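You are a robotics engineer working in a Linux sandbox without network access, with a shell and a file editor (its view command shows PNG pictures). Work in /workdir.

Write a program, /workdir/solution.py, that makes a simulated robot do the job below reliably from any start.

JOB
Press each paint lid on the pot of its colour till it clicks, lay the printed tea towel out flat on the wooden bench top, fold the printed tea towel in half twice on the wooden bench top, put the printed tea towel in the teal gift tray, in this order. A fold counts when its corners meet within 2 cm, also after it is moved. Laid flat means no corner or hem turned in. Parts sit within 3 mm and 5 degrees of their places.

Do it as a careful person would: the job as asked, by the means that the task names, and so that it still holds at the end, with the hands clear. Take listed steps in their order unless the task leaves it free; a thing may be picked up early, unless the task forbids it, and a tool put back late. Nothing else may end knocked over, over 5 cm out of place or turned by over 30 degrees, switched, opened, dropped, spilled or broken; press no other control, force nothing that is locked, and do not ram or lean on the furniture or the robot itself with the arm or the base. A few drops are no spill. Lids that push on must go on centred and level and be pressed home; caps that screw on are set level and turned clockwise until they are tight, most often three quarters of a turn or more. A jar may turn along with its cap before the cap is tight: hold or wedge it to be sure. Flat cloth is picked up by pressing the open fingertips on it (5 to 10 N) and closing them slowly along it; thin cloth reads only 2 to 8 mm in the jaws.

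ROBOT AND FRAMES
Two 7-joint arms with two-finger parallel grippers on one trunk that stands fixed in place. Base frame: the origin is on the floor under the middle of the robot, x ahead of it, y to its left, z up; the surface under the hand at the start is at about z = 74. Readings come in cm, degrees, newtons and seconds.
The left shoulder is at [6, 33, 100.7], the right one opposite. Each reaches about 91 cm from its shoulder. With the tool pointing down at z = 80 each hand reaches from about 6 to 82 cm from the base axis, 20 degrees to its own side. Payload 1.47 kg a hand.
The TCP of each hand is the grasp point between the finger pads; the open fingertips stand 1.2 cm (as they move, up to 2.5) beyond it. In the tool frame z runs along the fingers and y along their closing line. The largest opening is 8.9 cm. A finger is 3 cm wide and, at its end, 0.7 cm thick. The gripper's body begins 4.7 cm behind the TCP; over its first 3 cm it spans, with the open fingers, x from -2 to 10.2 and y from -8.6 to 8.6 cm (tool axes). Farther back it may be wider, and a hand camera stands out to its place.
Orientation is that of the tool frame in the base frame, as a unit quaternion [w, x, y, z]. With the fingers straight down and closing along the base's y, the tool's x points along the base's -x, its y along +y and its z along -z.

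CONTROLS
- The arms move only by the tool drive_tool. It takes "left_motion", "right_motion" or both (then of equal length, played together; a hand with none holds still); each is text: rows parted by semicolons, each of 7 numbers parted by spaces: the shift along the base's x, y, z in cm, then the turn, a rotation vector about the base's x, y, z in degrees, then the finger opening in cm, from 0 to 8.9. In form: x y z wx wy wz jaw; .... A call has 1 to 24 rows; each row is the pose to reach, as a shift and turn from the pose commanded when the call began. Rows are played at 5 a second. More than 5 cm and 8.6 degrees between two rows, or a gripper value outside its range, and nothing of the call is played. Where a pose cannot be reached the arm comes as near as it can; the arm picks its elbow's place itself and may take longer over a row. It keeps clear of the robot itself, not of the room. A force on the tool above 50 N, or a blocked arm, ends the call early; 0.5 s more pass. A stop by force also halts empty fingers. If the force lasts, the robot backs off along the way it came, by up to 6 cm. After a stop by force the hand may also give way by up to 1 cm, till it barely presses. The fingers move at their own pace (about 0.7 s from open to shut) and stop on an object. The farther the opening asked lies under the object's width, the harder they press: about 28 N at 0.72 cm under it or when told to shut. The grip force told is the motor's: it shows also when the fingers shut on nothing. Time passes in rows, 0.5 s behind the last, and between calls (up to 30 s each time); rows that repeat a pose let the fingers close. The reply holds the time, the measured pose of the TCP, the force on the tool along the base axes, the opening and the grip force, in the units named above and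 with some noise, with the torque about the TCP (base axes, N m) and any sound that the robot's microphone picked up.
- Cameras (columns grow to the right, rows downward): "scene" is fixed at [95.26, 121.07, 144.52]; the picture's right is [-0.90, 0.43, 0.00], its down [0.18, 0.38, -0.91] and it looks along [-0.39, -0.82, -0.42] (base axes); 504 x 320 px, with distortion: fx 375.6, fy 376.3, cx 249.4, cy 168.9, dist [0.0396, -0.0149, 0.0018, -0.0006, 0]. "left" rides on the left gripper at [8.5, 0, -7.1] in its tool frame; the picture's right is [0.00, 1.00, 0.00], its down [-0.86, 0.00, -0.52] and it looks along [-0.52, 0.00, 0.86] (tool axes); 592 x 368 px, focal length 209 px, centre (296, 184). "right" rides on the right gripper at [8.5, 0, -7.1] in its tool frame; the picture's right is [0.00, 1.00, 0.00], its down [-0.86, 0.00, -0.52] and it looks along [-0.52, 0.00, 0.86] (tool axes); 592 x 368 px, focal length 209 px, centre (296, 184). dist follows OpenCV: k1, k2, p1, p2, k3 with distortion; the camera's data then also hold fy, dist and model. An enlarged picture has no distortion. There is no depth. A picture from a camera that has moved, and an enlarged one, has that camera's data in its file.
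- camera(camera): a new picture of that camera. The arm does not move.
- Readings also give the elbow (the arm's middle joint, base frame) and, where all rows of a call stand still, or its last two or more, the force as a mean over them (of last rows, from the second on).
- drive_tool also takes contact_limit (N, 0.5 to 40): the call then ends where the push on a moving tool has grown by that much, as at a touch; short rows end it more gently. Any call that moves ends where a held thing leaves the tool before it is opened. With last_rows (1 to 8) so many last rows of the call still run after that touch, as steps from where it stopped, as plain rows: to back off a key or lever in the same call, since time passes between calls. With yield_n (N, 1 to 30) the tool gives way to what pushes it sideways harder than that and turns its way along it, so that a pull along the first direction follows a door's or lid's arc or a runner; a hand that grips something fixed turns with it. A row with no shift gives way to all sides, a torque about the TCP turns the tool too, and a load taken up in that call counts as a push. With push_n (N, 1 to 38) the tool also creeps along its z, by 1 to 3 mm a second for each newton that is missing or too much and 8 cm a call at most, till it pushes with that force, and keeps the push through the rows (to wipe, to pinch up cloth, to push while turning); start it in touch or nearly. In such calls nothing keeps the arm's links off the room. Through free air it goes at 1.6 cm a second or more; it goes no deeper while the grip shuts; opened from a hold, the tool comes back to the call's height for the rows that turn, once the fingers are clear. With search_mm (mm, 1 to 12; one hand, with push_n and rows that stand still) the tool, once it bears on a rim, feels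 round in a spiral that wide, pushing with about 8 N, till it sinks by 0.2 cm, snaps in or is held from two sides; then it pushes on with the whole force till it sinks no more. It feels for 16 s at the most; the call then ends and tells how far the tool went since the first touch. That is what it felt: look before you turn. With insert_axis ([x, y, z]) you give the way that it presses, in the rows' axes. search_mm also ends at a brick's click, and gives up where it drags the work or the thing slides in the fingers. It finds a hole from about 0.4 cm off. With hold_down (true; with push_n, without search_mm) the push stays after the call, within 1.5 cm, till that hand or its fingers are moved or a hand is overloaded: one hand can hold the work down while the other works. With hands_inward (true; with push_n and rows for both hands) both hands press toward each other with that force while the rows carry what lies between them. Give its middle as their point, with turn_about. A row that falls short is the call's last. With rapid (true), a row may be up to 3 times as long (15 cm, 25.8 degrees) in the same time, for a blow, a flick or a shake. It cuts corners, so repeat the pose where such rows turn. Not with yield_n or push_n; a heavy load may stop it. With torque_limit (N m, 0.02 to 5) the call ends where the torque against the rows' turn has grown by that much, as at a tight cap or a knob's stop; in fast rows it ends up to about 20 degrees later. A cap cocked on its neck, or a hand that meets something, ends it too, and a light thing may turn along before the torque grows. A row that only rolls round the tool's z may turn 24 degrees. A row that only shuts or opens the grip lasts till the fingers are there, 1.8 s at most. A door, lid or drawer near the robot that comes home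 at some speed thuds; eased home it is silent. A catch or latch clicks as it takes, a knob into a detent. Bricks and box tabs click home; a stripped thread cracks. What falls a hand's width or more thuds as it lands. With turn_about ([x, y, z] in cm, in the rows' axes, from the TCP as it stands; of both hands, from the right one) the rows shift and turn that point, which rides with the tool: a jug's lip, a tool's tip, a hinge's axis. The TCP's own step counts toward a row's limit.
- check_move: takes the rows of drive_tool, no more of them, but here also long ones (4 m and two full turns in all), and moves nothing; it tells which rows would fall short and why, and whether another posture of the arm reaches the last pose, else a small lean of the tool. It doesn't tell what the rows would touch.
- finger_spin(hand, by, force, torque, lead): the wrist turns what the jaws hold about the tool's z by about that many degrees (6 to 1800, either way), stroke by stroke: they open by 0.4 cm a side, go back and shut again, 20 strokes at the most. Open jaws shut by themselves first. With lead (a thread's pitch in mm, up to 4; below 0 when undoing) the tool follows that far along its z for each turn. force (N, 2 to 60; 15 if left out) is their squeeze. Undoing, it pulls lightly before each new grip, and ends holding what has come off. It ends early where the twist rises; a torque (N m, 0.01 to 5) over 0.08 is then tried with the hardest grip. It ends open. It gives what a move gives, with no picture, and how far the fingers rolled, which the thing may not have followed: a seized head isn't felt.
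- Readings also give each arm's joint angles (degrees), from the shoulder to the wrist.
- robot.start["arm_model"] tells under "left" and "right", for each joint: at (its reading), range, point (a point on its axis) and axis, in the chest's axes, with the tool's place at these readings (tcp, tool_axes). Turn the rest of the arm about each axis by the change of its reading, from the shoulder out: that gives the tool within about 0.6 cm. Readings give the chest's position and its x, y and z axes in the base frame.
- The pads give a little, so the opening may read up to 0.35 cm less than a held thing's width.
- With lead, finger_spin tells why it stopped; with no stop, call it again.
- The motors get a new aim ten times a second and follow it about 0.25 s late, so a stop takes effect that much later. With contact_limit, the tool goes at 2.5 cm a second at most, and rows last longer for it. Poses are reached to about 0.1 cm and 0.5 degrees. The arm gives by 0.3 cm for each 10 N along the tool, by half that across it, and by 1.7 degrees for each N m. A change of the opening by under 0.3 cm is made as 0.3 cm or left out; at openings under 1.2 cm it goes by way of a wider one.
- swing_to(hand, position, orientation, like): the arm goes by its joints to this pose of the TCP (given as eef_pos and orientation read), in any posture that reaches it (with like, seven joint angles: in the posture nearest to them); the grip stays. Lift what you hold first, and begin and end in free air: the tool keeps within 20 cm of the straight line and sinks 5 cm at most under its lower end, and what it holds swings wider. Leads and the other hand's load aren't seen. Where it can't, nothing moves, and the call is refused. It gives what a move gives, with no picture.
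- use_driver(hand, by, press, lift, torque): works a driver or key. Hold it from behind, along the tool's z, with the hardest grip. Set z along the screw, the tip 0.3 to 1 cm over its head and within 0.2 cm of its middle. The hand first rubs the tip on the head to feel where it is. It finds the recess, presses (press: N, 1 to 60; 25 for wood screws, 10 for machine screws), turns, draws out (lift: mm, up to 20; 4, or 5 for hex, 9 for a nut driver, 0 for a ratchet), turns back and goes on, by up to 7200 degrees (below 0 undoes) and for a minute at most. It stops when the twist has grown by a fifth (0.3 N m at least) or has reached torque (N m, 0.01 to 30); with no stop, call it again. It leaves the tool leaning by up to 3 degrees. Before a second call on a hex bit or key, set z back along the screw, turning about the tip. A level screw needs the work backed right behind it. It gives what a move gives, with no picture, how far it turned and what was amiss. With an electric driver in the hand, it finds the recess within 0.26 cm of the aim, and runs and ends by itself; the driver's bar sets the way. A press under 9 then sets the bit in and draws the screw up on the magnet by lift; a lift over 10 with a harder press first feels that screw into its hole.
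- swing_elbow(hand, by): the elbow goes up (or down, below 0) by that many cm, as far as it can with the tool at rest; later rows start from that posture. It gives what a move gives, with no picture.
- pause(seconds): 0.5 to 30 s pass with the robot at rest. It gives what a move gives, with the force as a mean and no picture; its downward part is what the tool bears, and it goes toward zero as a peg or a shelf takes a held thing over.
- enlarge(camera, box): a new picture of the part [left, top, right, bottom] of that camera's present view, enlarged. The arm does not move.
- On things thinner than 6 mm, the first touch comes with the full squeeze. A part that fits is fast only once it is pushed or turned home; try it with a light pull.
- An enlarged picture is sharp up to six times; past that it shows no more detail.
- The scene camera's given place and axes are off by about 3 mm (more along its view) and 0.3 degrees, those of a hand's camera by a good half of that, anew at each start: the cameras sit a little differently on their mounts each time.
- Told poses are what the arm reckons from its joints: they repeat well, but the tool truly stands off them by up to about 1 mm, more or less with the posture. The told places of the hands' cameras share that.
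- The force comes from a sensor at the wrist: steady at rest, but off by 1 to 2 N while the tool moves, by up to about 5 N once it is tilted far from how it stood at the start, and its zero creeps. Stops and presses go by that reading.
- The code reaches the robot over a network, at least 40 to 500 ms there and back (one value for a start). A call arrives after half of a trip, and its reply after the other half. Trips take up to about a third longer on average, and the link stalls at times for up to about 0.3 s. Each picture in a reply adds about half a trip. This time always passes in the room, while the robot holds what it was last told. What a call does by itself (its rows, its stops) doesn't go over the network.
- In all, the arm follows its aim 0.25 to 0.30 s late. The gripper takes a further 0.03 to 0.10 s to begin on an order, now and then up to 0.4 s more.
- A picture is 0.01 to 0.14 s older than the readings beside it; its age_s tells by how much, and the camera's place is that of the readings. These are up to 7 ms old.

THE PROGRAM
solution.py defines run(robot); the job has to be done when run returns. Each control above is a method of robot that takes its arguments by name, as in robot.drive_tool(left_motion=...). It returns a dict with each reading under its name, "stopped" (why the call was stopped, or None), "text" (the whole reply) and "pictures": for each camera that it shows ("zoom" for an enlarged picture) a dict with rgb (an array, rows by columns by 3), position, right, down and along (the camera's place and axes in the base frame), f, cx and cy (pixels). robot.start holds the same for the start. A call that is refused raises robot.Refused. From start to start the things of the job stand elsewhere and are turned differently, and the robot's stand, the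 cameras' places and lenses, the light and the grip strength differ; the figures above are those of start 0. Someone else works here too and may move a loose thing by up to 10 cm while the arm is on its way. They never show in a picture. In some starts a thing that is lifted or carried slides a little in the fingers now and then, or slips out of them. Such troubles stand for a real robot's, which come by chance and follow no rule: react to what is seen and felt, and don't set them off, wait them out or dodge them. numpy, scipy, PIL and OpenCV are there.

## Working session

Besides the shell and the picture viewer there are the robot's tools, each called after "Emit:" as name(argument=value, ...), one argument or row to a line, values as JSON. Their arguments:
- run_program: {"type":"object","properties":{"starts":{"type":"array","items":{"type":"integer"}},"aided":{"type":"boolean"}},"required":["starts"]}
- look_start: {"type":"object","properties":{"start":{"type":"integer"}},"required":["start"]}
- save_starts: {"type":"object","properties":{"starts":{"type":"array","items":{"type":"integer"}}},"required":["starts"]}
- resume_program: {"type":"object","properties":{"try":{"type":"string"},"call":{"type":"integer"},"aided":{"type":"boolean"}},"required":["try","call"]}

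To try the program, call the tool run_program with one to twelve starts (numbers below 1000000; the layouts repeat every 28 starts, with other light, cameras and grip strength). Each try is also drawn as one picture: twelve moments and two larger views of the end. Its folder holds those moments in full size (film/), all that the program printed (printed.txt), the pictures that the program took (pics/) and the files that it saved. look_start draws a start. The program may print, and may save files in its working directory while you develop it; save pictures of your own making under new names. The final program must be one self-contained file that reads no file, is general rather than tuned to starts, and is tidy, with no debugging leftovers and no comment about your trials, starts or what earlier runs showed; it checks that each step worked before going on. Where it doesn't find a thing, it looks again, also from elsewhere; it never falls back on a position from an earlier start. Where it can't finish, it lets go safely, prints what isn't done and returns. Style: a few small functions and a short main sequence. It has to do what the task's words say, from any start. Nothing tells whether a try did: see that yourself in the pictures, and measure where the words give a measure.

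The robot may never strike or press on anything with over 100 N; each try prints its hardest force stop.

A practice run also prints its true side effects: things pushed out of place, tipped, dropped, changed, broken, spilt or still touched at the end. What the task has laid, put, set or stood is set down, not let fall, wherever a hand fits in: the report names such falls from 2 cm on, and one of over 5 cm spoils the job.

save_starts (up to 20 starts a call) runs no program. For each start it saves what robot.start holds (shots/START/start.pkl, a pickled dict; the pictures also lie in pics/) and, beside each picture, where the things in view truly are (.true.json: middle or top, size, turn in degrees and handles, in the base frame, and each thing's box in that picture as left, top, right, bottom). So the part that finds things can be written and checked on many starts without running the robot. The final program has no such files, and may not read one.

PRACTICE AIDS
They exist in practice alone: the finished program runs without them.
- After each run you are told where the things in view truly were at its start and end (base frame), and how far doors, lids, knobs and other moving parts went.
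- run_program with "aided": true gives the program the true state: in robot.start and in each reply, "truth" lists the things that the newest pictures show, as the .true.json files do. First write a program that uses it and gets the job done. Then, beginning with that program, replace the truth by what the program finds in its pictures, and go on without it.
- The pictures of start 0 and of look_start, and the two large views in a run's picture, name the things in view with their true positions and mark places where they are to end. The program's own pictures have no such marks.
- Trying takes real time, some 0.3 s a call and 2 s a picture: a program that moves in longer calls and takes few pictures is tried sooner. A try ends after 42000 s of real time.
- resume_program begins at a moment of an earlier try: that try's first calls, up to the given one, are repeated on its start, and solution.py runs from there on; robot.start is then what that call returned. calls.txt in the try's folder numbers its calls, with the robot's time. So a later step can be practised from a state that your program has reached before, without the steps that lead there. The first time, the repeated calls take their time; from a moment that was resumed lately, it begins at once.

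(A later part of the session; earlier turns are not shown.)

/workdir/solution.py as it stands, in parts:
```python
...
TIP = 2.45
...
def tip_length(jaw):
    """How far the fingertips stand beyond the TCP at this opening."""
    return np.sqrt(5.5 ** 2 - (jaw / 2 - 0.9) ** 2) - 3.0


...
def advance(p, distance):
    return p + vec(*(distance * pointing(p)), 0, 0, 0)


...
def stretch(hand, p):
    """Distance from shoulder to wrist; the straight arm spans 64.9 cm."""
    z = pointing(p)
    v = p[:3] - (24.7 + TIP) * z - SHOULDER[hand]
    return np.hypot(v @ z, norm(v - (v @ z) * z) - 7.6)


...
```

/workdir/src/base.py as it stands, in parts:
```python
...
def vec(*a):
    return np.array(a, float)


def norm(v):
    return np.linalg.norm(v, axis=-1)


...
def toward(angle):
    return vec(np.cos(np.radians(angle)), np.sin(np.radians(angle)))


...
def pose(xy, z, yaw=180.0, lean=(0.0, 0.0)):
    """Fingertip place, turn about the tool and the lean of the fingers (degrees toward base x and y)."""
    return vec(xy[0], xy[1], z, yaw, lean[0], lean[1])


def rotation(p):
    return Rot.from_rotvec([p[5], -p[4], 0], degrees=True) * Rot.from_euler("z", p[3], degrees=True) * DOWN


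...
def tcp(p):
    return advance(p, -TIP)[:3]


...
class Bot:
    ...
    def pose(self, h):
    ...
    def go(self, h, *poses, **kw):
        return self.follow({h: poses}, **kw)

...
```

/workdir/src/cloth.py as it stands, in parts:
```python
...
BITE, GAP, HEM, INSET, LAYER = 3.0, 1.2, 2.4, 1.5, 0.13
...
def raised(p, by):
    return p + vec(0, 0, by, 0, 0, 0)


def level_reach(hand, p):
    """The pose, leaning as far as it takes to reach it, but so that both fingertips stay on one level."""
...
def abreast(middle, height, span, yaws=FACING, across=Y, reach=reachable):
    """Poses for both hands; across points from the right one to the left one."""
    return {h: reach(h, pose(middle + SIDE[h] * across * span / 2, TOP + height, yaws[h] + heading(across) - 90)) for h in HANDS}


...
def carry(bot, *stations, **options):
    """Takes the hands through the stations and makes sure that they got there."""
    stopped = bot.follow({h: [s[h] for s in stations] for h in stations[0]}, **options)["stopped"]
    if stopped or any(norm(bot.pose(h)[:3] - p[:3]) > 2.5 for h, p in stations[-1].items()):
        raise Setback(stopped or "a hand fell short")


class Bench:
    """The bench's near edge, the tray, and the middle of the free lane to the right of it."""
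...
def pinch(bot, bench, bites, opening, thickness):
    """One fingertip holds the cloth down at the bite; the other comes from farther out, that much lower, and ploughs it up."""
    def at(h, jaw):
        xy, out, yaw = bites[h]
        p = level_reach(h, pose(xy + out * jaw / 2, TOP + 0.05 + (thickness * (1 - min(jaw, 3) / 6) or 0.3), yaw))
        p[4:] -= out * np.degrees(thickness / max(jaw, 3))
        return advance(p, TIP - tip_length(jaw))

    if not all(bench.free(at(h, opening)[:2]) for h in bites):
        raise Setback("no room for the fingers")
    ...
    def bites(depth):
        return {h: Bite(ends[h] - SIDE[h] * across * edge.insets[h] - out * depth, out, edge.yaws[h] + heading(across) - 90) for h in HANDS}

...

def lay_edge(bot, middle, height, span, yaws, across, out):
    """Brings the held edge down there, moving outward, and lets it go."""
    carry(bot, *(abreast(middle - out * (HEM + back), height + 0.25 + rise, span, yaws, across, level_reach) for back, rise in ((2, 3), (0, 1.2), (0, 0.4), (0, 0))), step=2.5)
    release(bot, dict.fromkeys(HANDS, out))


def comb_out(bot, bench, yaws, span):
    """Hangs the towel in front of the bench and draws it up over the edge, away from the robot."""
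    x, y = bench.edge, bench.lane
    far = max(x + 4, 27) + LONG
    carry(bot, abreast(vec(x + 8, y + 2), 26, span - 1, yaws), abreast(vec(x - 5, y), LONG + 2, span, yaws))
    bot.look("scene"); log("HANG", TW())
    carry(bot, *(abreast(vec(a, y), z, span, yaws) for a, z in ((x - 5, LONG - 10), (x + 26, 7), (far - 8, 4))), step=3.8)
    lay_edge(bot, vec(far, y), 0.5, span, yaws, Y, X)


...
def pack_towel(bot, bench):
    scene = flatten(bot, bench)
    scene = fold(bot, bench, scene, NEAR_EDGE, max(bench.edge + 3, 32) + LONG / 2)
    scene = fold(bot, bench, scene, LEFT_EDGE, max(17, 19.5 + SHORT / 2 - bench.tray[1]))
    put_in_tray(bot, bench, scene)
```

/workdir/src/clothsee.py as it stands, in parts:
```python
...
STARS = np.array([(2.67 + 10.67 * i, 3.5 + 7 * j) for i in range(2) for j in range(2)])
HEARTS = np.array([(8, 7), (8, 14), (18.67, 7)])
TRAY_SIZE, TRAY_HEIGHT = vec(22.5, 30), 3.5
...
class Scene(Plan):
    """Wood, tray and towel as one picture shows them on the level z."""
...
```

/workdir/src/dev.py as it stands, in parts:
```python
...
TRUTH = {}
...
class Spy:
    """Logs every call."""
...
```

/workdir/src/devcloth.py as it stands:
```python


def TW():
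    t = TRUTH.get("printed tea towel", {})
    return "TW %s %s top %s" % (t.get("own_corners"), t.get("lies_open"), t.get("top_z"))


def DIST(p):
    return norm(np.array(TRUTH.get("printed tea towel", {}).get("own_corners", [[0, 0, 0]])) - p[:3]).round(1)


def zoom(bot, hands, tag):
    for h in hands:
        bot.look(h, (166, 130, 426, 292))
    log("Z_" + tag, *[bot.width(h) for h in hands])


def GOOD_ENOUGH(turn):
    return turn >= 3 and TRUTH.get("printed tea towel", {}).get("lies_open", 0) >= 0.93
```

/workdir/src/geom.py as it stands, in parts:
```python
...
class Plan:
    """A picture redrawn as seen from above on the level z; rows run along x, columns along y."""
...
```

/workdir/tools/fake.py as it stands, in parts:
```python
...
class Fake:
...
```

```bash
cd /workdir && cat > src/dry.py <<'E'


TOP = 76.5
W = {}
_log = log
_init = Plan.__init__
Bot.width = lambda self, h: 0.2
zoom = lambda *a: None


def fake_look(self, cam, box=None):
    if cam == "scene":
        return None
    p = self.pose(cam); R = rotation(p)
    return dict(position=tcp(p) + R.apply([8.5, 0, -7.1]), right=R.apply([0, 1, 0]), down=R.apply([-.856, 0, -.517]), along=R.apply([-.517, 0, .856]), f=209, cx=296, cy=184, rgb=np.zeros((240, 592, 3), np.uint8))


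Bot.look = fake_look


def paint(self, pic, z, low, high, cell):
    _init(self, pic, z, low, high, cell)
    xy = self.xy; rgb = self.rgb
    rgb[:] = 60
    rgb[xy[..., 0] > W["xn"]] = (140, 110, 88)
    rgb[(abs(xy - W["tray"]) < TRAY_SIZE / 2).all(-1)] = (20, 130, 140)
    o, u, v, a, b = W["towel"]
    q = (xy - o) @ np.array([u, v]).T
    m = (q > 0).all(-1) & (q < (a, b)).all(-1)
    rgb[m] = 235
    rgb[m & (norm((q - STARS[0] + (5.33, 3.5)) % (10.67, 7) - (5.33, 3.5)) < 1.2)] = (50, 80, 190)
    rgb[m & (norm((q - HEARTS[0] + (5.33, 3.5)) % (10.67, 7) - (5.33, 3.5)) < 1.2) & (q[..., 1] > 3) & (q[..., 1] < 32)] = (200, 50, 50)
    rgb[~self.seen] = 0


Plan.__init__ = paint


def log(*a):
    _log(*a)
    b = W.get("bench"); k = str(a[0])
    if k.startswith("#") and b:
        _log("    elbows", b.bot.state["left_elbow"], b.bot.state["right_elbow"], b.bot.state["left_joint angles"], b.bot.state["right_joint angles"])
    if k == "PRESS":
        W["n"] += 1
        if W["n"] == 1:
            W["towel"] = vec(b.edge + 24, b.lane + 2), toward(25), toward(115), 33, 14
        if W["n"] == 2:
            W["towel"] = vec(b.edge + 16, b.lane - 5), toward(-20), toward(70), 33, 14
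        if W["n"] == 3:
            s = 1 if START % 2 else -1
            W["towel"] = vec(b.edge + 7, min(b.lane + 10, 0) - 4), toward(-20 - 36 * s), toward(-20 + 54 * s), 30, 20
        if W["n"] == 4:
            W["towel"] = vec(max(b.edge + 4, 29) + 27, b.lane + 2), toward(234), toward(144), 30, 30
        if W["n"] == 5:
            W["towel"] = vec(max(b.edge + 4, 27), b.lane - 17.5), X, Y, 40, 35
        if W["n"] == 6:
            W["towel"] = vec(max(b.edge + 3, 26), b.lane - 17.5), X, Y, 48, 35
        if W["n"] == 7:
            W["towel"] = vec(max(b.edge + 3, 32), b.lane - 17.5), X, Y, 24, 35
        if W["n"] == 8:
            W["towel"] = vec(max(b.edge + 3, 32), max(b.lane - 17.5, -max(17, 37 - b.tray[1]))), X, Y, 24, 17.5
            Scene.covers = lambda *a: False


def run(robot):
    try:
        bot = Bot(Spy(robot))
        W.update(xn=TRUTH["wooden bench top"]["top"][0] - 40, tray=vec(*TRUTH["towel tray"]["top"][:2]), n=0)
        W["towel"] = vec(*TRUTH["printed tea towel"]["centre"][:2]) - (10, 7), X, Y, 20, 14
        W["bench"] = bench = Bench(bot)
        log("BENCH", bench.edge, bench.lane, bench.tray, bench.tray_way)
        bot.go("right", pose((38, -46), 114, 340), pose((58, bench.lane - 36), 85, 180))
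        pack_towel(bot, bench)
        log("DONE")
    except Exception:
        log(_tb.format_exc())
E
cat > tools/mk.sh <<'E'
#!/bin/sh
cd /workdir/src && cat base.py geom.py dev.py lidsee.py lids.py clothsee.py devcloth.py cloth.py $1.py > ../solution.py
E
chmod +x tools/mk.sh; tools/mk.sh dry; cat > tmp/t6.py <<'E'
import sys; sys.path.insert(0,'tools')
from fake import *
g={}; exec(open('solution.py').read(),g)
g['run'](Fake(int(sys.argv[1])))
E
python --version; python tmp/t6.py 18 | grep -v elbows | sed 's/F\[0.0, 0.0, 0.0\] w0.20//g' | cut -c1-210 | awk '!/n=1 /'
```

```text
Python 3.13.15
#1 [0] t=5.4  l n=23 [48.0, 25.0, 118.5, 180.0, 0.0, 0.0]  j7=40 |   
TRAYSEEN [46.3, 12.7] [29.8, 22.2] 90.0 [46.3, 12.8, 74.4] -94.0
BENCH 32.4 -26.3 [46.3, 12.7] [0.0, 1.0]
#2 [1] t=11.0  r n=24 [31.89, -56.01, 109.67, 189.77, 0.0, 0.0]  j7=-72 |   
#3 [1] t=16.6  r n=24 [42.76, -49.88, 107.1, 301.9, 0.0, 0.0]  j7=-184 |   
#4 [1] t=20.6  r n=16 [58.0, -62.3, 85.0, 180.0, 0.0, 0.0]  j7=-62 |   
#5 [1] t=23.8  l n=12 [48.0, 25.0, 118.5, 180.0, 0.0, 0.0]  j7=40 | r n=12 [59.4, -34.3, 110.5, 90.0, 0.0, 0.0]  j7=27 |   
TRAYSEEN [46.3, 12.7] [29.8, 22.2] 90.0 [46.3, 12.8, 74.4] -94.0
VIEW_flat 0 False 0 0.0 [] TW [[79.5, 23.2, 74.1], [72.5, 25.7, 74.1], [74.6, 20.3, 74.8], [77.9, 23.3, 75.2]] 0.21 top 80.3
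#6 [1] t=27.0  l n=12 [61.3, 20.7, 106.5, 270.0, 0.0, 0.0]  j7=130 | r n=12 [54.4, -58.3, 106.5, 90.0, 0.0, 0.0]  j7=27 |   
#7 [1] t=32.0  l n=21 [65.4, 14.8, 78.29, 129.58, 0.0, 0.0]  j7=-9 |   
#8 [1] t=33.6  l n=4 [65.4, 14.8, 76.79, 129.58, 0.0, 0.0]  j7=-9 |   
PRESS {'left': np.float64(0.0)} [[0.0, 0.0, 0.0]]
#13 [2] t=39.8  l n=7 [66.94, 16.07, 75.77, 129.58, 0.0, 0.0]  j7=-9 |   
#14 [2] t=41.2  l n=3 [66.94, 16.07, 79.2, 129.58, 0.0, 0.0]  j7=-9 |   
#15 [2] t=45.8  l n=19 [37.4, -24.3, 122.5, 180.0, 13.46, -24.55]  j7=39 |   
#16 [2] t=50.2  l n=18 [82.4, -4.3, 84.5, 180.0, 34.15, -16.67]  j7=44 |   
#17 [2] t=51.4  l n=2 [82.4, -4.3, 79.0, 180.0, 35.94, -17.55]  j7=44 |   
#18 [2] t=53.6  l n=7 [78.93, -2.61, 83.6, 180.0, 35.94, -17.55]  j7=44 |   
#19 [2] t=57.0  l n=13 [48.0, 25.0, 118.5, 180.0, 0.0, 0.0]  j7=44 | r n=13 [52.4, -23.3, 99.5, 90.0, 0.0, 0.0]  j7=27 |   
FETCHED TW [[79.5, 23.2, 74.1], [72.5, 25.7, 74.1], [74.6, 20.3, 74.8], [77.9, 23.3, 75.2]] 0.21 top 80.3
#20 [2] t=59.4  r n=8 [54.0, -13.0, 78.29, 107.03, 0.0, 0.0]  j7=10 |   
#21 [2] t=61.0  r n=4 [54.0, -13.0, 76.79, 107.03, 0.0, 0.0]  j7=10 |   
PRESS {'right': np.float64(0.0)} [[0.0, 0.0, 0.0]]
#26 [2] t=67.2  r n=7 [55.91, -12.41, 75.77, 107.03, 0.0, 0.0]  j7=10 |   
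#27 [2] t=68.6  r n=3 [55.91, -12.41, 79.2, 107.03, 0.0, 0.0]  j7=10 |   
#28 [2] t=73.2  r n=19 [27.4, -16.3, 134.5, 180.0, 4.73, 3.69]  j7=-62 |   
#29 [2] t=78.8  r n=24 [86.3, -38.15, 85.7, 180.0, 30.51, -2.3]  j7=-62 |   
#31 [2] t=83.0  l n=12 [44.4, -16.3, 99.5, 270.0, -0.0, 0.0]  j7=134 |   
TIP 0 41.65 [([48.5, -31.2], np.float64(0.0)), ([53.2, -18.2], np.float64(0.0))] 0.2 [64.1, 68.0, 62.2, 64.3] [50.8, 49.7, 45.8, 50.0]
#32 [2] t=84.2  r n=2 [89.4, -39.3, 79.0, 180.0, 33.9, -2.56]  j7=-62 |   
#33 [2] t=86.4  r n=7 [86.05, -39.05, 83.97, 180.0, 33.9, -2.56]  j7=-62 |   
#34 [2] t=89.6  l n=12 [48.0, 25.0, 118.5, 180.0, 0.0, 0.0]  j7=44 | r n=12 [64.4, -39.3, 92.5, 180.0, -0.0, 0.0]  j7=-62 |   
#35 [2] t=92.6  r n=11 [54.8, -21.6, 78.29, 242.91, -0.0, 0.0]  j7=-125 |   
#36 [2] t=94.2  r n=4 [54.8, -21.6, 76.79, 242.91, 0.0, 0.0]  j7=-125 |   
PRESS {'right': np.float64(0.0)} [[0.0, 0.0, 0.0]]
#41 [2] t=100.4  r n=7 [53.02, -20.69, 75.77, 242.91, 0.0, 0.0]  j7=-125 |   
#42 [2] t=101.8  r n=3 [53.02, -20.69, 79.2, 242.91, 0.0, 0.0]  j7=-125 |   
#43 [2] t=106.0  r n=17 [27.4, -16.3, 134.5, 180.0, 4.73, 3.69]  j7=-62 |   
#44 [2] t=111.6  r n=24 [86.3, -38.15, 85.7, 180.0, 30.51, -2.3]  j7=-62 |   
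#46 [2] t=115.8  l n=12 [44.4, -16.3, 99.5, 270.0, -0.0, 0.0]  j7=134 |   
TIP 1 53.27 [([39.5, -20.3], np.float64(0.0)), ([54.6, -8.7], np.float64(0.45))] 0.2 [64.1, 68.0, 62.2, 64.3] [59.2, 56.7, 53.7, 58.1]
#47 [2] t=118.8  l n=11 [41.28, -20.23, 78.03, 213.93, 0.99, -1.47]  j7=78 |   
#48 [2] t=120.4  l n=4 [41.28, -20.23, 76.53, 213.93, 0.99, -1.47]  j7=78 |   
PRESS {'left': np.float64(0.0)} [[0.0, 0.0, 0.0]]
#53 [2] t=126.6  l n=7 [42.45, -21.97, 75.6, 213.93, 1.39, -2.06]  j7=78 |   
#54 [2] t=128.0  l n=3 [42.45, -21.97, 79.33, 213.93, -0.0, -0.0]  j7=78 |   
#55 [2] t=132.0  l n=16 [58.4, -4.14, 109.5, 90.0, 8.16, -5.78]  j7=-44 | r n=16 [58.4, -54.46, 109.5, 90.0, -0.0, 0.0]  j7=22 |   
#56 [2] t=135.8  l n=15 [36.4, -4.14, 81.0, 90.0, 0.0, -0.0]  j7=-44 | r n=15 [36.4, -54.46, 81.0, 90.0, -0.0, 0.0]  j7=22 |   
#57 [2] t=138.0  r n=7 [36.4, -54.46, 87.0, 90.0, -0.0, 0.0]  j7=22 |   
#58 [2] t=140.8  r n=10 [60.4, -23.14, 100.5, 90.0, -0.0, 0.0]  j7=22 |   
EARS [63.2, -24.4] 33.59 [([63.3, -24.3], np.float64(0.0), 1)] [51.5, 47.3, 45.8, 50.1] [50.4, 51.0, 46.2, 49.9]
#59 [3] t=143.6  r n=10 [61.56, -24.18, 78.03, 143.99, -1.04, -1.43]  j7=-31 |   
#60 [3] t=145.2  r n=4 [61.56, -24.18, 76.53, 143.99, -1.04, -1.43]  j7=-31 |   
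PRESS {'right': np.float64(0.0)} [[0.0, 0.0, 0.0]]
#65 [3] t=151.4  r n=7 [60.33, -25.87, 75.6, 143.99, -1.46, -2.01]  j7=-31 |   
#66 [3] t=152.8  r n=3 [60.33, -25.87, 79.33, 143.99, 0.0, -0.0]  j7=-31 |   
#67 [3] t=156.6  l n=15 [27.4, -10.3, 126.5, 90.0, 5.32, -10.76]  j7=-44 | r n=15 [27.4, -42.3, 126.5, 90.0, 0.0, -0.0]  j7=22 |   
HANG TW [[79.5, 23.2, 74.1], [72.5, 25.7, 74.1], [74.6, 20.3, 74.8], [77.9, 23.3, 75.2]] 0.21 top 80.3
#68 [3] t=161.6  l n=21 [76.4, -10.3, 80.5, 90.0, 25.55, -15.72]  j7=-44 | r n=21 [76.4, -42.3, 80.5, 90.0, 3.97, -0.52]  j7=22 |   
#69 [3] t=164.0  l n=8 [82.0, -10.3, 77.85, 90.0, 29.54, -46.83]  j7=-48 | r n=8 [82.0, -42.3, 77.85, 90.0, 9.93, -31.21]  j7=22 |   
#70 [3] t=166.2  l n=7 [80.86, -5.79, 82.01, 90.0, 29.54, -46.83]  j7=-48 | r n=7 [82.69, -39.13, 83.17, 90.0, 9.93, -31.21]  j7=22 |   
#71 [3] t=169.8  l n=14 [48.0, 25.0, 118.5, 180.0, 0.0, -0.0]  j7=27 | r n=14 [59.4, -34.3, 110.5, 90.0, 0.0, -0.0]  j7=22 |   
TRAYSEEN [46.3, 12.7] [29.8, 22.2] 90.0 [46.3, 12.8, 74.4] -94.0
VIEW_flat 1 False 2 0.83 [([36.6, -43.6], np.float64(0.0)), ([36.6, -8.8], np.float64(0.0))] TW [[79.5, 23.2, 74.1], [72.5, 25.7, 74.1], [74.6, 20.3, 74.8], [77.9, 23.3, 75.2]] 0.21 top 80.3
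#72 [3] t=173.0  l n=12 [39.6, -10.3, 86.5, 270.0, 0.0, 0.0]  j7=117 | r n=12 [39.6, -42.1, 86.5, 90.0, 0.0, -0.0]  j7=22 |   
ENDS 1 3.0 [36.4, -8.8] [36.4, -43.7] TW [[79.5, 23.2, 74.1], [72.5, 25.7, 74.1], [74.6, 20.3, 74.8], [77.9, 23.3, 75.2]] 0.21 top 80.3
#73 [3] t=174.6  l n=4 [37.3, -10.3, 78.03, 270.0, 1.77, 0.0]  j7=117 | r n=4 [37.3, -42.2, 78.03, 90.0, 1.77, -0.0]  j7=22 |   
#74 [3] t=176.2  l n=4 [37.3, -10.3, 76.53, 270.0, 1.77, 0.0]  j7=117 | r n=4 [37.3, -42.2, 76.53, 90.0, 1.77, -0.0]  j7=22 |   
PRESS {'left': np.float64(0.0), 'right': np.float64(0.0)} [[0.0, 0.0, 0.0], [0.0, 0.0, 0.0]]
#79 [4] t=182.4  l n=7 [39.4, -10.3, 75.6, 270.0, 2.48, 0.0]  j7=117 | r n=7 [39.4, -42.2, 75.6, 90.0, 2.48, -0.0]  j7=22 |   
#80 [4] t=183.8  l n=3 [39.4, -10.3, 79.33, 270.0, 0.0, 0.0]  j7=117 | r n=3 [39.4, -42.2, 79.33, 90.0, 0.0, -0.0]  j7=22 |   
HELD 1 True 0.2 0.2 TW [[79.5, 23.2, 74.1], [72.5, 25.7, 74.1], [74.6, 20.3, 74.8], [77.9, 23.3, 75.2]] 0.21 top 80.3
#81 [4] t=187.6  l n=15 [64.4, -10.3, 125.5, 270.0, 56.43, -34.22]  j7=117 | r n=15 [64.4, -42.3, 125.5, 90.0, 41.65, -5.43]  j7=22 |   
#82 [4] t=191.6  l n=16 [43.4, -10.3, 80.5, 270.0, 0.0, 0.0]  j7=117 | r n=16 [43.4, -42.3, 80.5, 90.0, 0.0, -0.0]  j7=22 |   
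#83 [4] t=193.6  l n=6 [37.8, -10.3, 76.88, 270.0, 0.0, 0.0]  j7=117 | r n=6 [37.8, -42.3, 76.88, 90.0, 0.0, -0.0]  j7=22 |   
#84 [4] t=195.8  l n=7 [36.1, -10.3, 82.88, 270.0, 0.0, 0.0]  j7=117 | r n=7 [36.1, -42.3, 82.88, 90.0, 0.0, -0.0]  j7=22 |   
#85 [4] t=199.0  l n=12 [48.0, 25.0, 118.5, 180.0, 0.0, -0.0]  j7=27 | r n=12 [59.4, -34.3, 110.5, 90.0, 0.0, -0.0]  j7=22 |   
TRAYSEEN [46.3, 12.7] [29.8, 22.2] 90.0 [46.3, 12.8, 74.4] -94.0
VIEW_flat 2 True 2 1.0 [([35.6, -43.6], np.float64(0.0)), ([35.6, -8.8], np.float64(0.0)), ([83.4, -43.6], np.float64(0.0)), ([83.4, -8.8], np.float64(0.0))] TW [[79.5, 23.2, 74.1], [72.5, 25.7, 74.1], [74.6, 2
#86 [4] t=202.2  l n=12 [38.6, -10.3, 86.5, 270.0, 0.0, 0.0]  j7=117 | r n=12 [38.6, -42.1, 86.5, 90.0, 0.0, -0.0]  j7=22 |   
ENDS 1 3.0 [35.4, -8.8] [35.4, -43.7] TW [[79.5, 23.2, 74.1], [72.5, 25.7, 74.1], [74.6, 20.3, 74.8], [77.9, 23.3, 75.2]] 0.21 top 80.3
#87 [5] t=203.8  l n=4 [36.3, -10.3, 78.03, 270.0, 1.77, 0.0]  j7=117 | r n=4 [36.3, -42.2, 78.03, 90.0, 1.77, -0.0]  j7=22 |   
#88 [5] t=205.4  l n=4 [36.3, -10.3, 76.53, 270.0, 1.77, 0.0]  j7=117 | r n=4 [36.3, -42.2, 76.53, 90.0, 1.77, -0.0]  j7=22 |   
PRESS {'left': np.float64(0.0), 'right': np.float64(0.0)} [[0.0, 0.0, 0.0], [0.0, 0.0, 0.0]]
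#93 [5] t=211.6  l n=7 [38.4, -10.3, 75.6, 270.0, 2.48, 0.0]  j7=117 | r n=7 [38.4, -42.2, 75.6, 90.0, 2.48, -0.0]  j7=22 |   
#94 [5] t=213.0  l n=3 [38.4, -10.3, 79.33, 270.0, 0.0, 0.0]  j7=117 | r n=3 [38.4, -42.2, 79.33, 90.0, 0.0, -0.0]  j7=22 |   
HELD 1 True 0.2 0.2 TW [[79.5, 23.2, 74.1], [72.5, 25.7, 74.1], [74.6, 20.3, 74.8], [77.9, 23.3, 75.2]] 0.21 top 80.3
#95 [5] t=217.6  l n=19 [51.0, -10.2, 83.5, 270.0, 0.0, 0.0]  j7=117 | r n=19 [51.0, -42.2, 83.5, 90.0, 0.0, -0.0]  j7=22 |   
TAILS 1 [59.4, -8.8] [59.4, -43.6] [59.3, -8.8] [59.3, -43.7] 32.0 TW [[79.5, 23.2, 74.1], [72.5, 25.7, 74.1], [74.6, 20.3, 74.8], [77.9, 23.3, 75.2]] 0.21 top 80.3
#96 [5] t=219.8  l n=7 [56.9, -10.25, 77.01, 270.0, 0.0, 0.0]  j7=117 | r n=7 [56.9, -42.25, 77.01, 90.0, 0.0, -0.0]  j7=22 |   
#97 [5] t=222.0  l n=7 [58.6, -10.25, 83.01, 270.0, 0.0, 0.0]  j7=117 | r n=7 [58.6, -42.25, 83.01, 90.0, 0.0, -0.0]  j7=22 |   
LAID 1 [59.3, -8.8] [59.3, -43.7] TW [[79.5, 23.2, 74.1], [72.5, 25.7, 74.1], [74.6, 20.3, 74.8], [77.9, 23.3, 75.2]] 0.21 top 80.3
#99 [5] t=226.2  l n=12 [48.0, 25.0, 118.5, 180.0, 0.0, -0.0]  j7=27 | r n=12 [59.4, -34.3, 110.5, 90.0, 0.0, -0.0]  j7=22 |   
TRAYSEEN [46.3, 12.7] [29.8, 22.2] 90.0 [46.3, 12.8, 74.4] -94.0
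VIEW_fold 1 ((47.5, -26.19999885559082), (34.79999923706055, 23.800003051757812), 90.0) TW [[79.5, 23.2, 74.1], [72.5, 25.7, 74.1], [74.6, 20.3, 74.8], [77.9, 23.3, 75.2]] 0.21 top 80.3
#100 [5] t=229.4  l n=12 [57.6, -12.0, 86.5, 180.0, 0.0, -0.0]  j7=27 | r n=12 [39.6, -12.0, 86.5, 180.0, 0.0, 0.0]  j7=-67 |   
ENDS 2 3.2 [59.3, -8.8] [35.4, -8.8] TW [[79.5, 23.2, 74.1], [72.5, 25.7, 74.1], [74.6, 20.3, 74.8], [77.9, 23.3, 75.2]] 0.21 top 80.3
#101 [5] t=231.0  l n=4 [57.5, -9.81, 78.07, 180.0, 0.0, -3.39]  j7=27 | r n=4 [39.4, -9.81, 78.07, 180.0, 0.0, -3.39]  j7=-67 |   
#102 [5] t=232.6  l n=4 [57.5, -9.81, 76.57, 180.0, 0.0, -3.39]  j7=27 | r n=4 [39.4, -9.81, 76.57, 180.0, 0.0, -3.39]  j7=-67 |   
PRESS {'left': np.float64(0.0), 'right': np.float64(0.0)} [[0.0, 0.0, 0.0], [0.0, 0.0, 0.0]]
#107 [5] t=239.0  l n=8 [57.5, -12.0, 75.73, 180.0, 0.0, -4.97]  j7=27 | r n=8 [39.4, -12.0, 75.73, 180.0, 0.0, -4.97]  j7=-67 |   
#108 [5] t=240.4  l n=3 [57.5, -12.0, 79.46, 180.0, 0.0, -0.0]  j7=27 | r n=3 [39.4, -12.0, 79.46, 180.0, 0.0, 0.0]  j7=-67 |   
#109 [5] t=241.8  l n=3 [57.5, -15.0, 83.5, 180.0, 0.0, -0.0]  j7=27 | r n=3 [39.4, -15.0, 83.5, 180.0, 0.0, 0.0]  j7=-67 |   
HELD 2 True 0.2 0.2 TW [[79.5, 23.2, 74.1], [72.5, 25.7, 74.1], [74.6, 20.3, 74.8], [77.9, 23.3, 75.2]] 0.21 top 80.3
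#110 [5] t=245.2  l n=13 [57.65, -15.9, 83.5, 180.0, 2.9, -2.75]  j7=27 | r n=13 [39.55, -15.9, 83.5, 180.0, 0.0, 0.0]  j7=-67 |   
TAILS 2 [59.4, -24.3] [35.6, -24.3] [59.3, -24.3] [35.4, -24.3] 18.1 TW [[79.5, 23.2, 74.1], [72.5, 25.7, 74.1], [74.6, 20.3, 74.8], [77.9, 23.3, 75.2]] 0.21 top 80.3
#111 [5] t=247.4  l n=7 [57.5, -21.9, 77.55, 180.0, 14.0, 0.0]  j7=28 | r n=7 [39.4, -21.9, 77.27, 180.0, 0.0, 0.0]  j7=-67 |   
#112 [5] t=249.6  l n=7 [56.05, -23.6, 83.37, 180.0, 14.0, 0.0]  j7=28 | r n=7 [39.4, -23.6, 83.27, 180.0, 0.0, 0.0]  j7=-67 |   
#113 [5] t=250.8  l n=2 [57.5, -21.9, 86.5, 180.0, 9.58, -10.21]  j7=26 | r n=2 [39.4, -21.9, 86.5, 180.0, 0.0, 0.0]  j7=-67 |   
LAID 2 [59.3, -24.3] [35.4, -24.3] TW [[79.5, 23.2, 74.1], [72.5, 25.7, 74.1], [74.6, 20.3, 74.8], [77.9, 23.3, 75.2]] 0.21 top 80.3
#114 [5] t=254.2  l n=13 [48.0, 25.0, 118.5, 180.0, -0.0, -0.0]  j7=26 | r n=13 [59.4, -34.3, 110.5, 90.0, 0.0, -0.0]  j7=22 |   
TRAYSEEN [46.3, 12.7] [29.8, 22.2] 90.0 [46.3, 12.8, 74.4] -94.0
VIEW_fold 2 ((47.5, -15.5), (17.400001525878906, 23.800003051757812), 90.0) TW [[79.5, 23.2, 74.1], [72.5, 25.7, 74.1], [74.6, 20.3, 74.8], [77.9, 23.3, 75.2]] 0.21 top 80.3
#115 [6] t=257.6  l n=13 [57.4, -20.6, 86.78, 180.0, 14.0, -0.0]  j7=26 | r n=13 [39.6, -20.6, 86.5, 180.0, 0.0, 0.0]  j7=-67 |   
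ENDS 4 3.6 [59.3, -24.2] [35.4, -24.2] TW [[79.5, 23.2, 74.1], [72.5, 25.7, 74.1], [74.6, 20.3, 74.8], [77.9, 23.3, 75.2]] 0.21 top 80.3
#116 [6] t=259.2  l n=4 [57.34, -22.98, 78.48, 180.0, 18.7, 3.26]  j7=27 | r n=4 [39.4, -22.98, 78.15, 180.0, 0.0, 6.21]  j7=-67 |   
#117 [6] t=260.8  l n=4 [57.34, -22.98, 76.98, 180.0, 16.0, 6.21]  j7=28 | r n=4 [39.4, -22.98, 76.65, 180.0, 0.0, 6.21]  j7=-67 |   
PRESS {'left': np.float64(0.0), 'right': np.float64(0.0)} [[0.0, 0.0, 0.0], [0.0, 0.0, 0.0]]
#122 [6] t=267.2  l n=8 [57.3, -20.6, 76.19, 180.0, 10.0, 9.93]  j7=28 | r n=8 [39.4, -20.6, 75.99, 180.0, 0.0, 9.93]  j7=-67 |   
#123 [6] t=268.6  l n=3 [57.3, -20.6, 79.92, 180.0, 10.0, -0.0]  j7=28 | r n=3 [39.4, -20.6, 79.72, 180.0, 0.0, 0.0]  j7=-67 |   
#124 [6] t=269.8  l n=2 [57.3, -17.6, 83.62, 180.0, 6.0, -0.0]  j7=28 | r n=2 [39.4, -17.6, 83.5, 180.0, 0.0, 0.0]  j7=-67 |   
HELD 4 True 0.2 0.2 TW [[79.5, 23.2, 74.1], [72.5, 25.7, 74.1], [74.6, 20.3, 74.8], [77.9, 23.3, 75.2]] 0.21 top 80.3
#125 [6] t=274.8  l n=21 [36.95, 22.15, 98.0, 270.0, 0.0, 0.0]  j7=118 | r n=21 [36.95, 4.25, 98.0, 270.0, -0.0, 0.0]  j7=-157 |   
TRAYSEEN [46.3, 12.7] [29.8, 22.2] 90.0 [46.3, 12.8, 74.4] -94.0
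TRAYAGAIN True TW [[79.5, 23.2, 74.1], [72.5, 25.7, 74.1], [74.6, 20.3, 74.8], [77.9, 23.3, 75.2]] 0.21 top 80.3
#126 [7] t=277.6  l n=10 [48.45, 22.15, 81.5, 270.0, 0.0, 0.0]  j7=118 | r n=10 [48.45, 4.25, 81.5, 270.0, -0.0, 0.0]  j7=-157 |   
#127 [7] t=279.4  l n=5 [52.05, 22.15, 77.67, 270.0, 0.0, 0.0]  j7=118 | r n=5 [52.05, 4.25, 77.67, 270.0, -0.0, 0.0]  j7=-157 |   
#128 [7] t=281.6  l n=7 [53.75, 22.15, 83.67, 270.0, 0.0, 0.0]  j7=118 | r n=7 [53.75, 4.25, 83.67, 270.0, -0.0, 0.0]  j7=-157 |   
#129 [7] t=284.2  l n=9 [46.3, 14.7, 100.5, 270.0, 0.0, 0.0]  j7=118 | r n=9 [47.4, -31.3, 100.5, 270.0, -0.0, 0.0]  j7=-157 |   
VIEW_tray ((47.5, -8.600000381469727), (3.59999942779541, 23.800003051757812), 90.0) TW [[79.5, 23.2, 74.1], [72.5, 25.7, 74.1], [74.6, 20.3, 74.8], [77.9, 23.3, 75.2]] 0.21 top 80.3
DONE
```

```bash
cd /workdir && python - <<'E'
s=open('src/cloth.py').read()
s=s.replace('''    def at(h, jaw):
        xy, out, yaw = bites[h]
        p = level_reach(h, pose(xy + out * jaw / 2, TOP + 0.05 + (thickness * (1 - min(jaw, 3) / 6) or 0.3), yaw))
        p[4:] -= out * np.degrees(thickness / max(jaw, 3))
        return advance(p, TIP - tip_length(jaw))

''','''    def touching(bite, jaw):
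        height = thickness * (1 - min(jaw, 3) / 6) or 0.3
        return pose(bite.xy + bite.out * jaw / 2, TOP + 0.05 + height, bite.yaw, -bite.out * np.degrees(thickness / max(jaw, 3)))

    def at(h, jaw):
        hardest = max((raised(touching(bites[h], j), 2) for j in (0, 3, opening)), key=lambda p: stretch(h, p))
        return advance(touching(bites[h], jaw) + level_reach(h, hardest) - hardest, TIP - tip_length(jaw))

''')
s=s.replace('''def lay_edge(bot, middle, height, span, yaws, across, out):
    """Brings the held edge down there, moving outward, and lets it go."""
    carry(bot, *(abreast(middle - out * (HEM + back), height + 0.25 + rise, span, yaws, across, level_reach) for back, rise in ((2, 3), (0, 1.2), (0, 0.4), (0, 0))), step=2.5)
''','''def lay_edge(bot, middle, height, span, yaws, across, out, reach=level_reach):
    """Brings the held edge down there, moving outward, and lets it go."""
    goal = abreast(middle - out * HEM, height + 0.25, span, yaws, across, reach)
    carry(bot, *({h: p + vec(*(-back * out), rise, 0, 0, 0) for h, p in goal.items()} for back, rise in ((2, 3), (0, 1.2), (0, 0.4), (0, 0))), step=2.5)
''')
s=s.replace("lay_edge(bot, vec(far, y), 0.5, span, yaws, Y, X)","lay_edge(bot, vec(far, y), 0.9, span, yaws, Y, X, reachable)")
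open('src/cloth.py','w').write(s)
E
tools/mk.sh dry; python tmp/t6.py 5 | tail -2 | cut -c1-200
```

```text
Setback: the towel is not to be seen
```

Emit:
run_program(
  starts=[2,5,7,18,25,15],
  aided=true,
)

```text
start 2: the program ran to its end; ended at 115 s after 46 calls; force stops 0; side effects: none; picture: runs/011_start2/film.png
truly, at the start (base frame, cm): red paint lid middle [26.0, -60.3, 75.2], turned 143.0 degrees; yellow paint lid middle [38.0, -43.4, 74.6], turned -95.0 degrees; green paint lid middle [26.8, -41.7, 74.6], turned 40.0 degrees; blue paint lid middle [32.7, -57.0, 75.5], turned 116.0 degrees; orange paint lid middle [43.4, -58.9, 75.5], turned -80.0 degrees; black paint lid middle [30.3, -72.3, 74.6], turned 141.0 degrees; printed tea towel middle [63.6, 24.0, 76.0], its own corners [[70.3, 28.4, 74.1], [63.1, 30.4, 74.1], [65.6, 25.1, 74.8], [68.6, 28.4, 75.2]], 21% lying open; wooden bench top top [62.3, -22.8, 74.0], turned 90.0 degrees; towel tray top [36.3, 16.3, 74.4], turned -92.0 degrees; teal gift tray middle [36.3, 16.3, 75.7], turned -92.0 degrees; lid board middle [36.3, -59.8, 74.4], turned -90.0 degrees; paint set middle [55.3, -58.8, 76.1], turned -90.0 degrees
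truly, at the end (base frame, cm): red paint lid middle [26.0, -60.3, 75.2], turned 143.0 degrees; yellow paint lid middle [38.0, -43.4, 74.6], turned -95.0 degrees; green paint lid middle [26.8, -41.7, 74.6], turned 40.0 degrees; blue paint lid middle [32.7, -57.0, 75.5], turned 116.0 degrees; orange paint lid middle [43.4, -58.9, 75.5], turned -80.0 degrees; black paint lid middle [30.3, -72.3, 74.6], turned 141.0 degrees; printed tea towel middle [62.2, -3.8, 75.8], its own corners [[43.8, -4.4, 74.8], [51.2, -11.8, 78.3], [59.6, -6.3, 77.2], [49.9, -0.7, 74.2]], 22% lying open; wooden bench top top [62.3, -22.8, 74.0], turned 90.0 degrees; towel tray top [36.3, 16.3, 74.4], turned -92.0 degrees; paint set middle [55.3, -58.8, 76.1], turned -90.0 degrees; teal gift tray middle [36.3, 16.3, 75.7], turned -92.0 degrees

start 5: the program ran to its end; ended at 282 s after 126 calls; force stops 0; side effects: none; picture: runs/011_start5/film.png
truly, at the start (base frame, cm): red paint lid middle [31.1, -52.5, 74.6], turned -98.0 degrees; yellow paint lid middle [40.1, -42.3, 75.5], turned 172.0 degrees; green paint lid middle [43.4, -54.8, 74.6], turned -79.0 degrees; orange paint lid middle [27.8, -18.4, 74.6], turned -151.0 degrees; black paint lid middle [40.5, -16.3, 74.6], turned 35.0 degrees; printed tea towel middle [64.8, 44.6, 76.0], its own corners [[69.6, 51.0, 74.1], [62.2, 50.5, 74.1], [66.2, 46.4, 74.8], [68.0, 50.5, 75.3]], 21% lying open; wooden bench top top [62.3, -2.8, 74.0], turned 90.0 degrees; towel tray top [34.7, 37.5, 74.4], turned -88.0 degrees; paint set middle [55.3, -38.8, 76.1], turned -90.0 degrees; lid board middle [36.3, -40.6, 74.4], turned -90.0 degrees; teal gift tray middle [34.7, 37.5, 75.7], turned -88.0 degrees
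truly, at the end (base frame, cm): red paint lid middle [31.1, -52.5, 74.6], turned -98.0 degrees; yellow paint lid middle [40.1, -42.3, 75.5], turned 172.0 degrees; green paint lid middle [43.4, -54.8, 74.6], turned -79.0 degrees; blue paint lid middle [28.9, -44.2, 75.5], turned -168.0 degrees; orange paint lid middle [27.8, -18.4, 74.6], turned -151.0 degrees; black paint lid middle [40.5, -16.3, 74.6], turned 35.0 degrees; printed tea towel middle [62.5, 16.5, 75.2], its own corners [[41.8, 6.9, 74.4], [51.5, 8.0, 74.1], [60.9, 19.0, 75.4], [54.1, 12.1, 74.7]], 23% lying open; wooden bench top top [62.3, -2.8, 74.0], turned 90.0 degrees; towel tray top [34.7, 37.5, 74.4], turned -88.0 degrees; teal gift tray middle [34.7, 37.5, 75.7], turned -88.0 degrees; lid board middle [36.3, -40.6, 74.4], turned -90.0 degrees

start 7: the program ran to its end; ended at 119 s after 47 calls; force stops 0; side effects: none; picture: runs/011_start7/film.png
truly, at the start (base frame, cm): red paint lid middle [56.6, -78.6, 74.6], turned 113.0 degrees; yellow paint lid middle [36.3, -53.1, 74.6], turned 44.0 degrees; green paint lid middle [43.4, -80.9, 74.6], turned 101.0 degrees; blue paint lid middle [45.4, -61.9, 75.5], turned 69.0 degrees; orange paint lid middle [35.4, -60.8, 75.5], turned 28.0 degrees; black paint lid middle [30.8, -71.1, 75.1], turned 17.0 degrees; printed tea towel middle [69.6, 17.8, 76.0], its own corners [[73.3, 24.8, 74.1], [66.1, 23.2, 74.1], [70.7, 19.8, 74.8], [71.8, 24.1, 75.3]], 21% lying open; wooden bench top top [67.3, -27.8, 74.0], turned 90.0 degrees; towel tray top [42.1, 11.2, 74.4], turned -91.0 degrees; teal gift tray middle [42.1, 11.2, 75.7], turned -91.0 degrees; lid board middle [41.3, -64.8, 74.4], turned -90.0 degrees
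truly, at the end (base frame, cm): red paint lid middle [56.6, -78.6, 74.6], turned 113.0 degrees; yellow paint lid middle [36.3, -53.1, 74.6], turned 44.0 degrees; green paint lid middle [43.4, -80.9, 74.6], turned 101.0 degrees; blue paint lid middle [45.4, -61.9, 75.5], turned 69.0 degrees; orange paint lid middle [35.4, -60.8, 75.5], turned 28.0 degrees; black paint lid middle [30.8, -71.1, 75.1], turned 17.0 degrees; printed tea towel middle [67.5, -7.8, 75.3], its own corners [[45.7, -14.7, 74.1], [54.4, -9.4, 75.4], [71.6, -6.6, 74.2], [62.4, -19.1, 74.1]], 31% lying open; wooden bench top top [67.3, -27.8, 74.0], turned 90.0 degrees; towel tray top [42.1, 11.2, 74.4], turned -91.0 degrees; paint set middle [60.3, -63.8, 76.1], turned -90.0 degrees; teal gift tray middle [42.1, 11.2, 75.7], turned -91.0 degrees

start 18: the program ran to its end; ended at 132 s after 47 calls; force stops 0; side effects: none; picture: runs/011_start18/film.png
truly, at the start (base frame, cm): red paint lid middle [53.4, -44.2, 74.6], turned -120.0 degrees; yellow paint lid middle [51.8, -64.5, 75.5], turned -77.0 degrees; green paint lid middle [36.7, -58.8, 75.1], turned 150.0 degrees; blue paint lid middle [39.2, -77.7, 74.6], turned -121.0 degrees; orange paint lid middle [45.3, -69.0, 75.5], turned -90.0 degrees; black paint lid middle [53.3, -81.5, 74.6], turned -90.0 degrees; printed tea towel middle [72.6, 19.2, 76.0], its own corners [[79.5, 23.2, 74.1], [72.5, 25.7, 74.1], [74.6, 20.3, 74.8], [77.9, 23.3, 75.2]], 21% lying open; wooden bench top top [72.3, -27.8, 74.0], turned 90.0 degrees; towel tray top [46.3, 12.8, 74.4], turned -94.0 degrees; teal gift tray middle [46.3, 12.8, 75.7], turned -94.0 degrees; lid board middle [46.3, -64.8, 74.4], turned -90.0 degrees
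truly, at the end (base frame, cm): red paint lid middle [53.4, -44.2, 74.6], turned -120.0 degrees; yellow paint lid middle [51.8, -64.5, 75.5], turned -77.0 degrees; green paint lid middle [36.7, -58.8, 75.1], turned 150.0 degrees; blue paint lid middle [39.2, -77.7, 74.6], turned -121.0 degrees; orange paint lid middle [45.3, -69.0, 75.5], turned -90.0 degrees; black paint lid middle [53.3, -81.5, 74.6], turned -90.0 degrees; printed tea towel middle [72.0, -7.3, 75.3], its own corners [[54.1, -13.9, 74.7], [57.7, -12.3, 77.9], [68.8, -4.6, 75.4], [60.3, -2.7, 74.1]], 26% lying open; wooden bench top top [72.3, -27.8, 74.0], turned 90.0 degrees; towel tray top [46.3, 12.8, 74.4], turned -94.0 degrees; paint set middle [65.3, -63.8, 76.1], turned -90.0 degrees; teal gift tray middle [46.3, 12.8, 75.7], turned -94.0 degrees

start 25: the program ran to its end; ended at 285 s after 126 calls; force stops 0; side effects: none; picture: runs/011_start25/film.png
truly, at the start (base frame, cm): red paint lid middle [54.8, -43.3, 75.5], turned -3.0 degrees; yellow paint lid middle [40.5, -25.8, 74.6], turned -162.0 degrees; green paint lid middle [47.1, -43.0, 75.5], turned 147.0 degrees; blue paint lid middle [49.2, -54.5, 74.6], turned -170.0 degrees; orange paint lid middle [41.4, -56.8, 74.6], turned 84.0 degrees; black paint lid middle [40.8, -46.7, 75.3], turned 82.0 degrees; printed tea towel middle [76.2, 46.7, 76.0], its own corners [[81.1, 53.1, 74.1], [73.6, 52.7, 74.1], [77.7, 48.5, 74.8], [79.5, 52.5, 75.3]], 21% lying open; wooden bench top top [72.3, -2.8, 74.0], turned 90.0 degrees; towel tray top [44.9, 37.5, 74.4], turned -88.0 degrees; lid board middle [46.3, -39.8, 74.4], turned -90.0 degrees; teal gift tray middle [44.9, 37.5, 75.7], turned -88.0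 degrees; paint set middle [65.3, -38.8, 76.1], turned -90.0 degrees
truly, at the end (base frame, cm): red paint lid middle [54.8, -43.3, 75.5], turned -3.0 degrees; yellow paint lid middle [40.5, -25.8, 74.6], turned -162.0 degrees; green paint lid middle [47.1, -43.0, 75.5], turned 147.0 degrees; blue paint lid middle [49.2, -54.5, 74.6], turned -170.0 degrees; orange paint lid middle [41.4, -56.8, 74.6], turned 84.0 degrees; black paint lid middle [40.8, -46.7, 75.3], turned 82.0 degrees; printed tea towel middle [76.2, 46.8, 75.9], its own corners [[81.0, 53.1, 74.1], [73.6, 52.7, 74.1], [77.7, 48.5, 74.8], [79.5, 52.5, 75.3]], 21% lying open; wooden bench top top [72.3, -2.8, 74.0], turned 90.0 degrees; towel tray top [44.9, 37.5, 74.4], turned -88.0 degrees; teal gift tray middle [44.9, 37.5, 75.7], turned -88.0 degrees; lid board middle [46.3, -39.8, 74.4], turned -90.0 degrees

start 15: the program ran to its end; ended at 283 s after 126 calls; force stops 0; side effects: none; picture: runs/011_start15/film.png
truly, at the start (base frame, cm): red paint lid middle [41.8, -10.6, 74.6], turned 68.0 degrees; yellow paint lid middle [41.8, -30.1, 75.5], turned 25.0 degrees; green paint lid middle [31.5, -47.5, 74.6], turned 105.0 degrees; blue paint lid middle [47.7, -38.9, 75.5], turned -3.0 degrees; orange paint lid middle [42.6, -49.3, 74.6], turned 27.0 degrees; black paint lid middle [29.0, -29.9, 74.6], turned 145.0 degrees; printed tea towel middle [70.9, 49.1, 76.0], its own corners [[76.7, 54.5, 74.1], [69.4, 55.4, 74.1], [72.6, 50.6, 74.8], [75.1, 54.3, 75.3]], 21% lying open; wooden bench top top [67.3, 2.2, 74.0], turned 90.0 degrees; towel tray top [41.3, 42.2, 74.4], turned -91.0 degrees; teal gift tray middle [41.3, 42.2, 75.7], turned -91.0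 degrees; lid board middle [40.6, -34.2, 74.4], turned -94.0 degrees; paint set middle [60.3, -33.8, 76.1], turned -90.0 degrees
truly, at the end (base frame, cm): red paint lid middle [41.8, -10.6, 74.6], turned 68.0 degrees; yellow paint lid middle [41.8, -30.1, 75.5], turned 25.0 degrees; green paint lid middle [31.5, -47.5, 74.6], turned 105.0 degrees; blue paint lid middle [47.7, -38.9, 75.5], turned -3.0 degrees; orange paint lid middle [42.6, -49.3, 74.6], turned 27.0 degrees; black paint lid middle [29.0, -29.9, 74.6], turned 145.0 degrees; printed tea towel middle [68.6, 18.7, 75.1], its own corners [[49.7, 13.0, 74.2], [53.7, 16.7, 74.2], [65.5, 18.9, 75.2], [56.9, 29.2, 74.5]], 30% lying open; wooden bench top top [67.3, 2.2, 74.0], turned 90.0 degrees; towel tray top [41.3, 42.2, 74.4], turned -91.0 degrees; teal gift tray middle [41.3, 42.2, 75.7], turned -91.0 degrees; lid board middle [40.6, -34.2, 74.4], turned -94.0 degrees; paint set middle [60.3, -33.8, 76.1], turned -90.0 degrees
```

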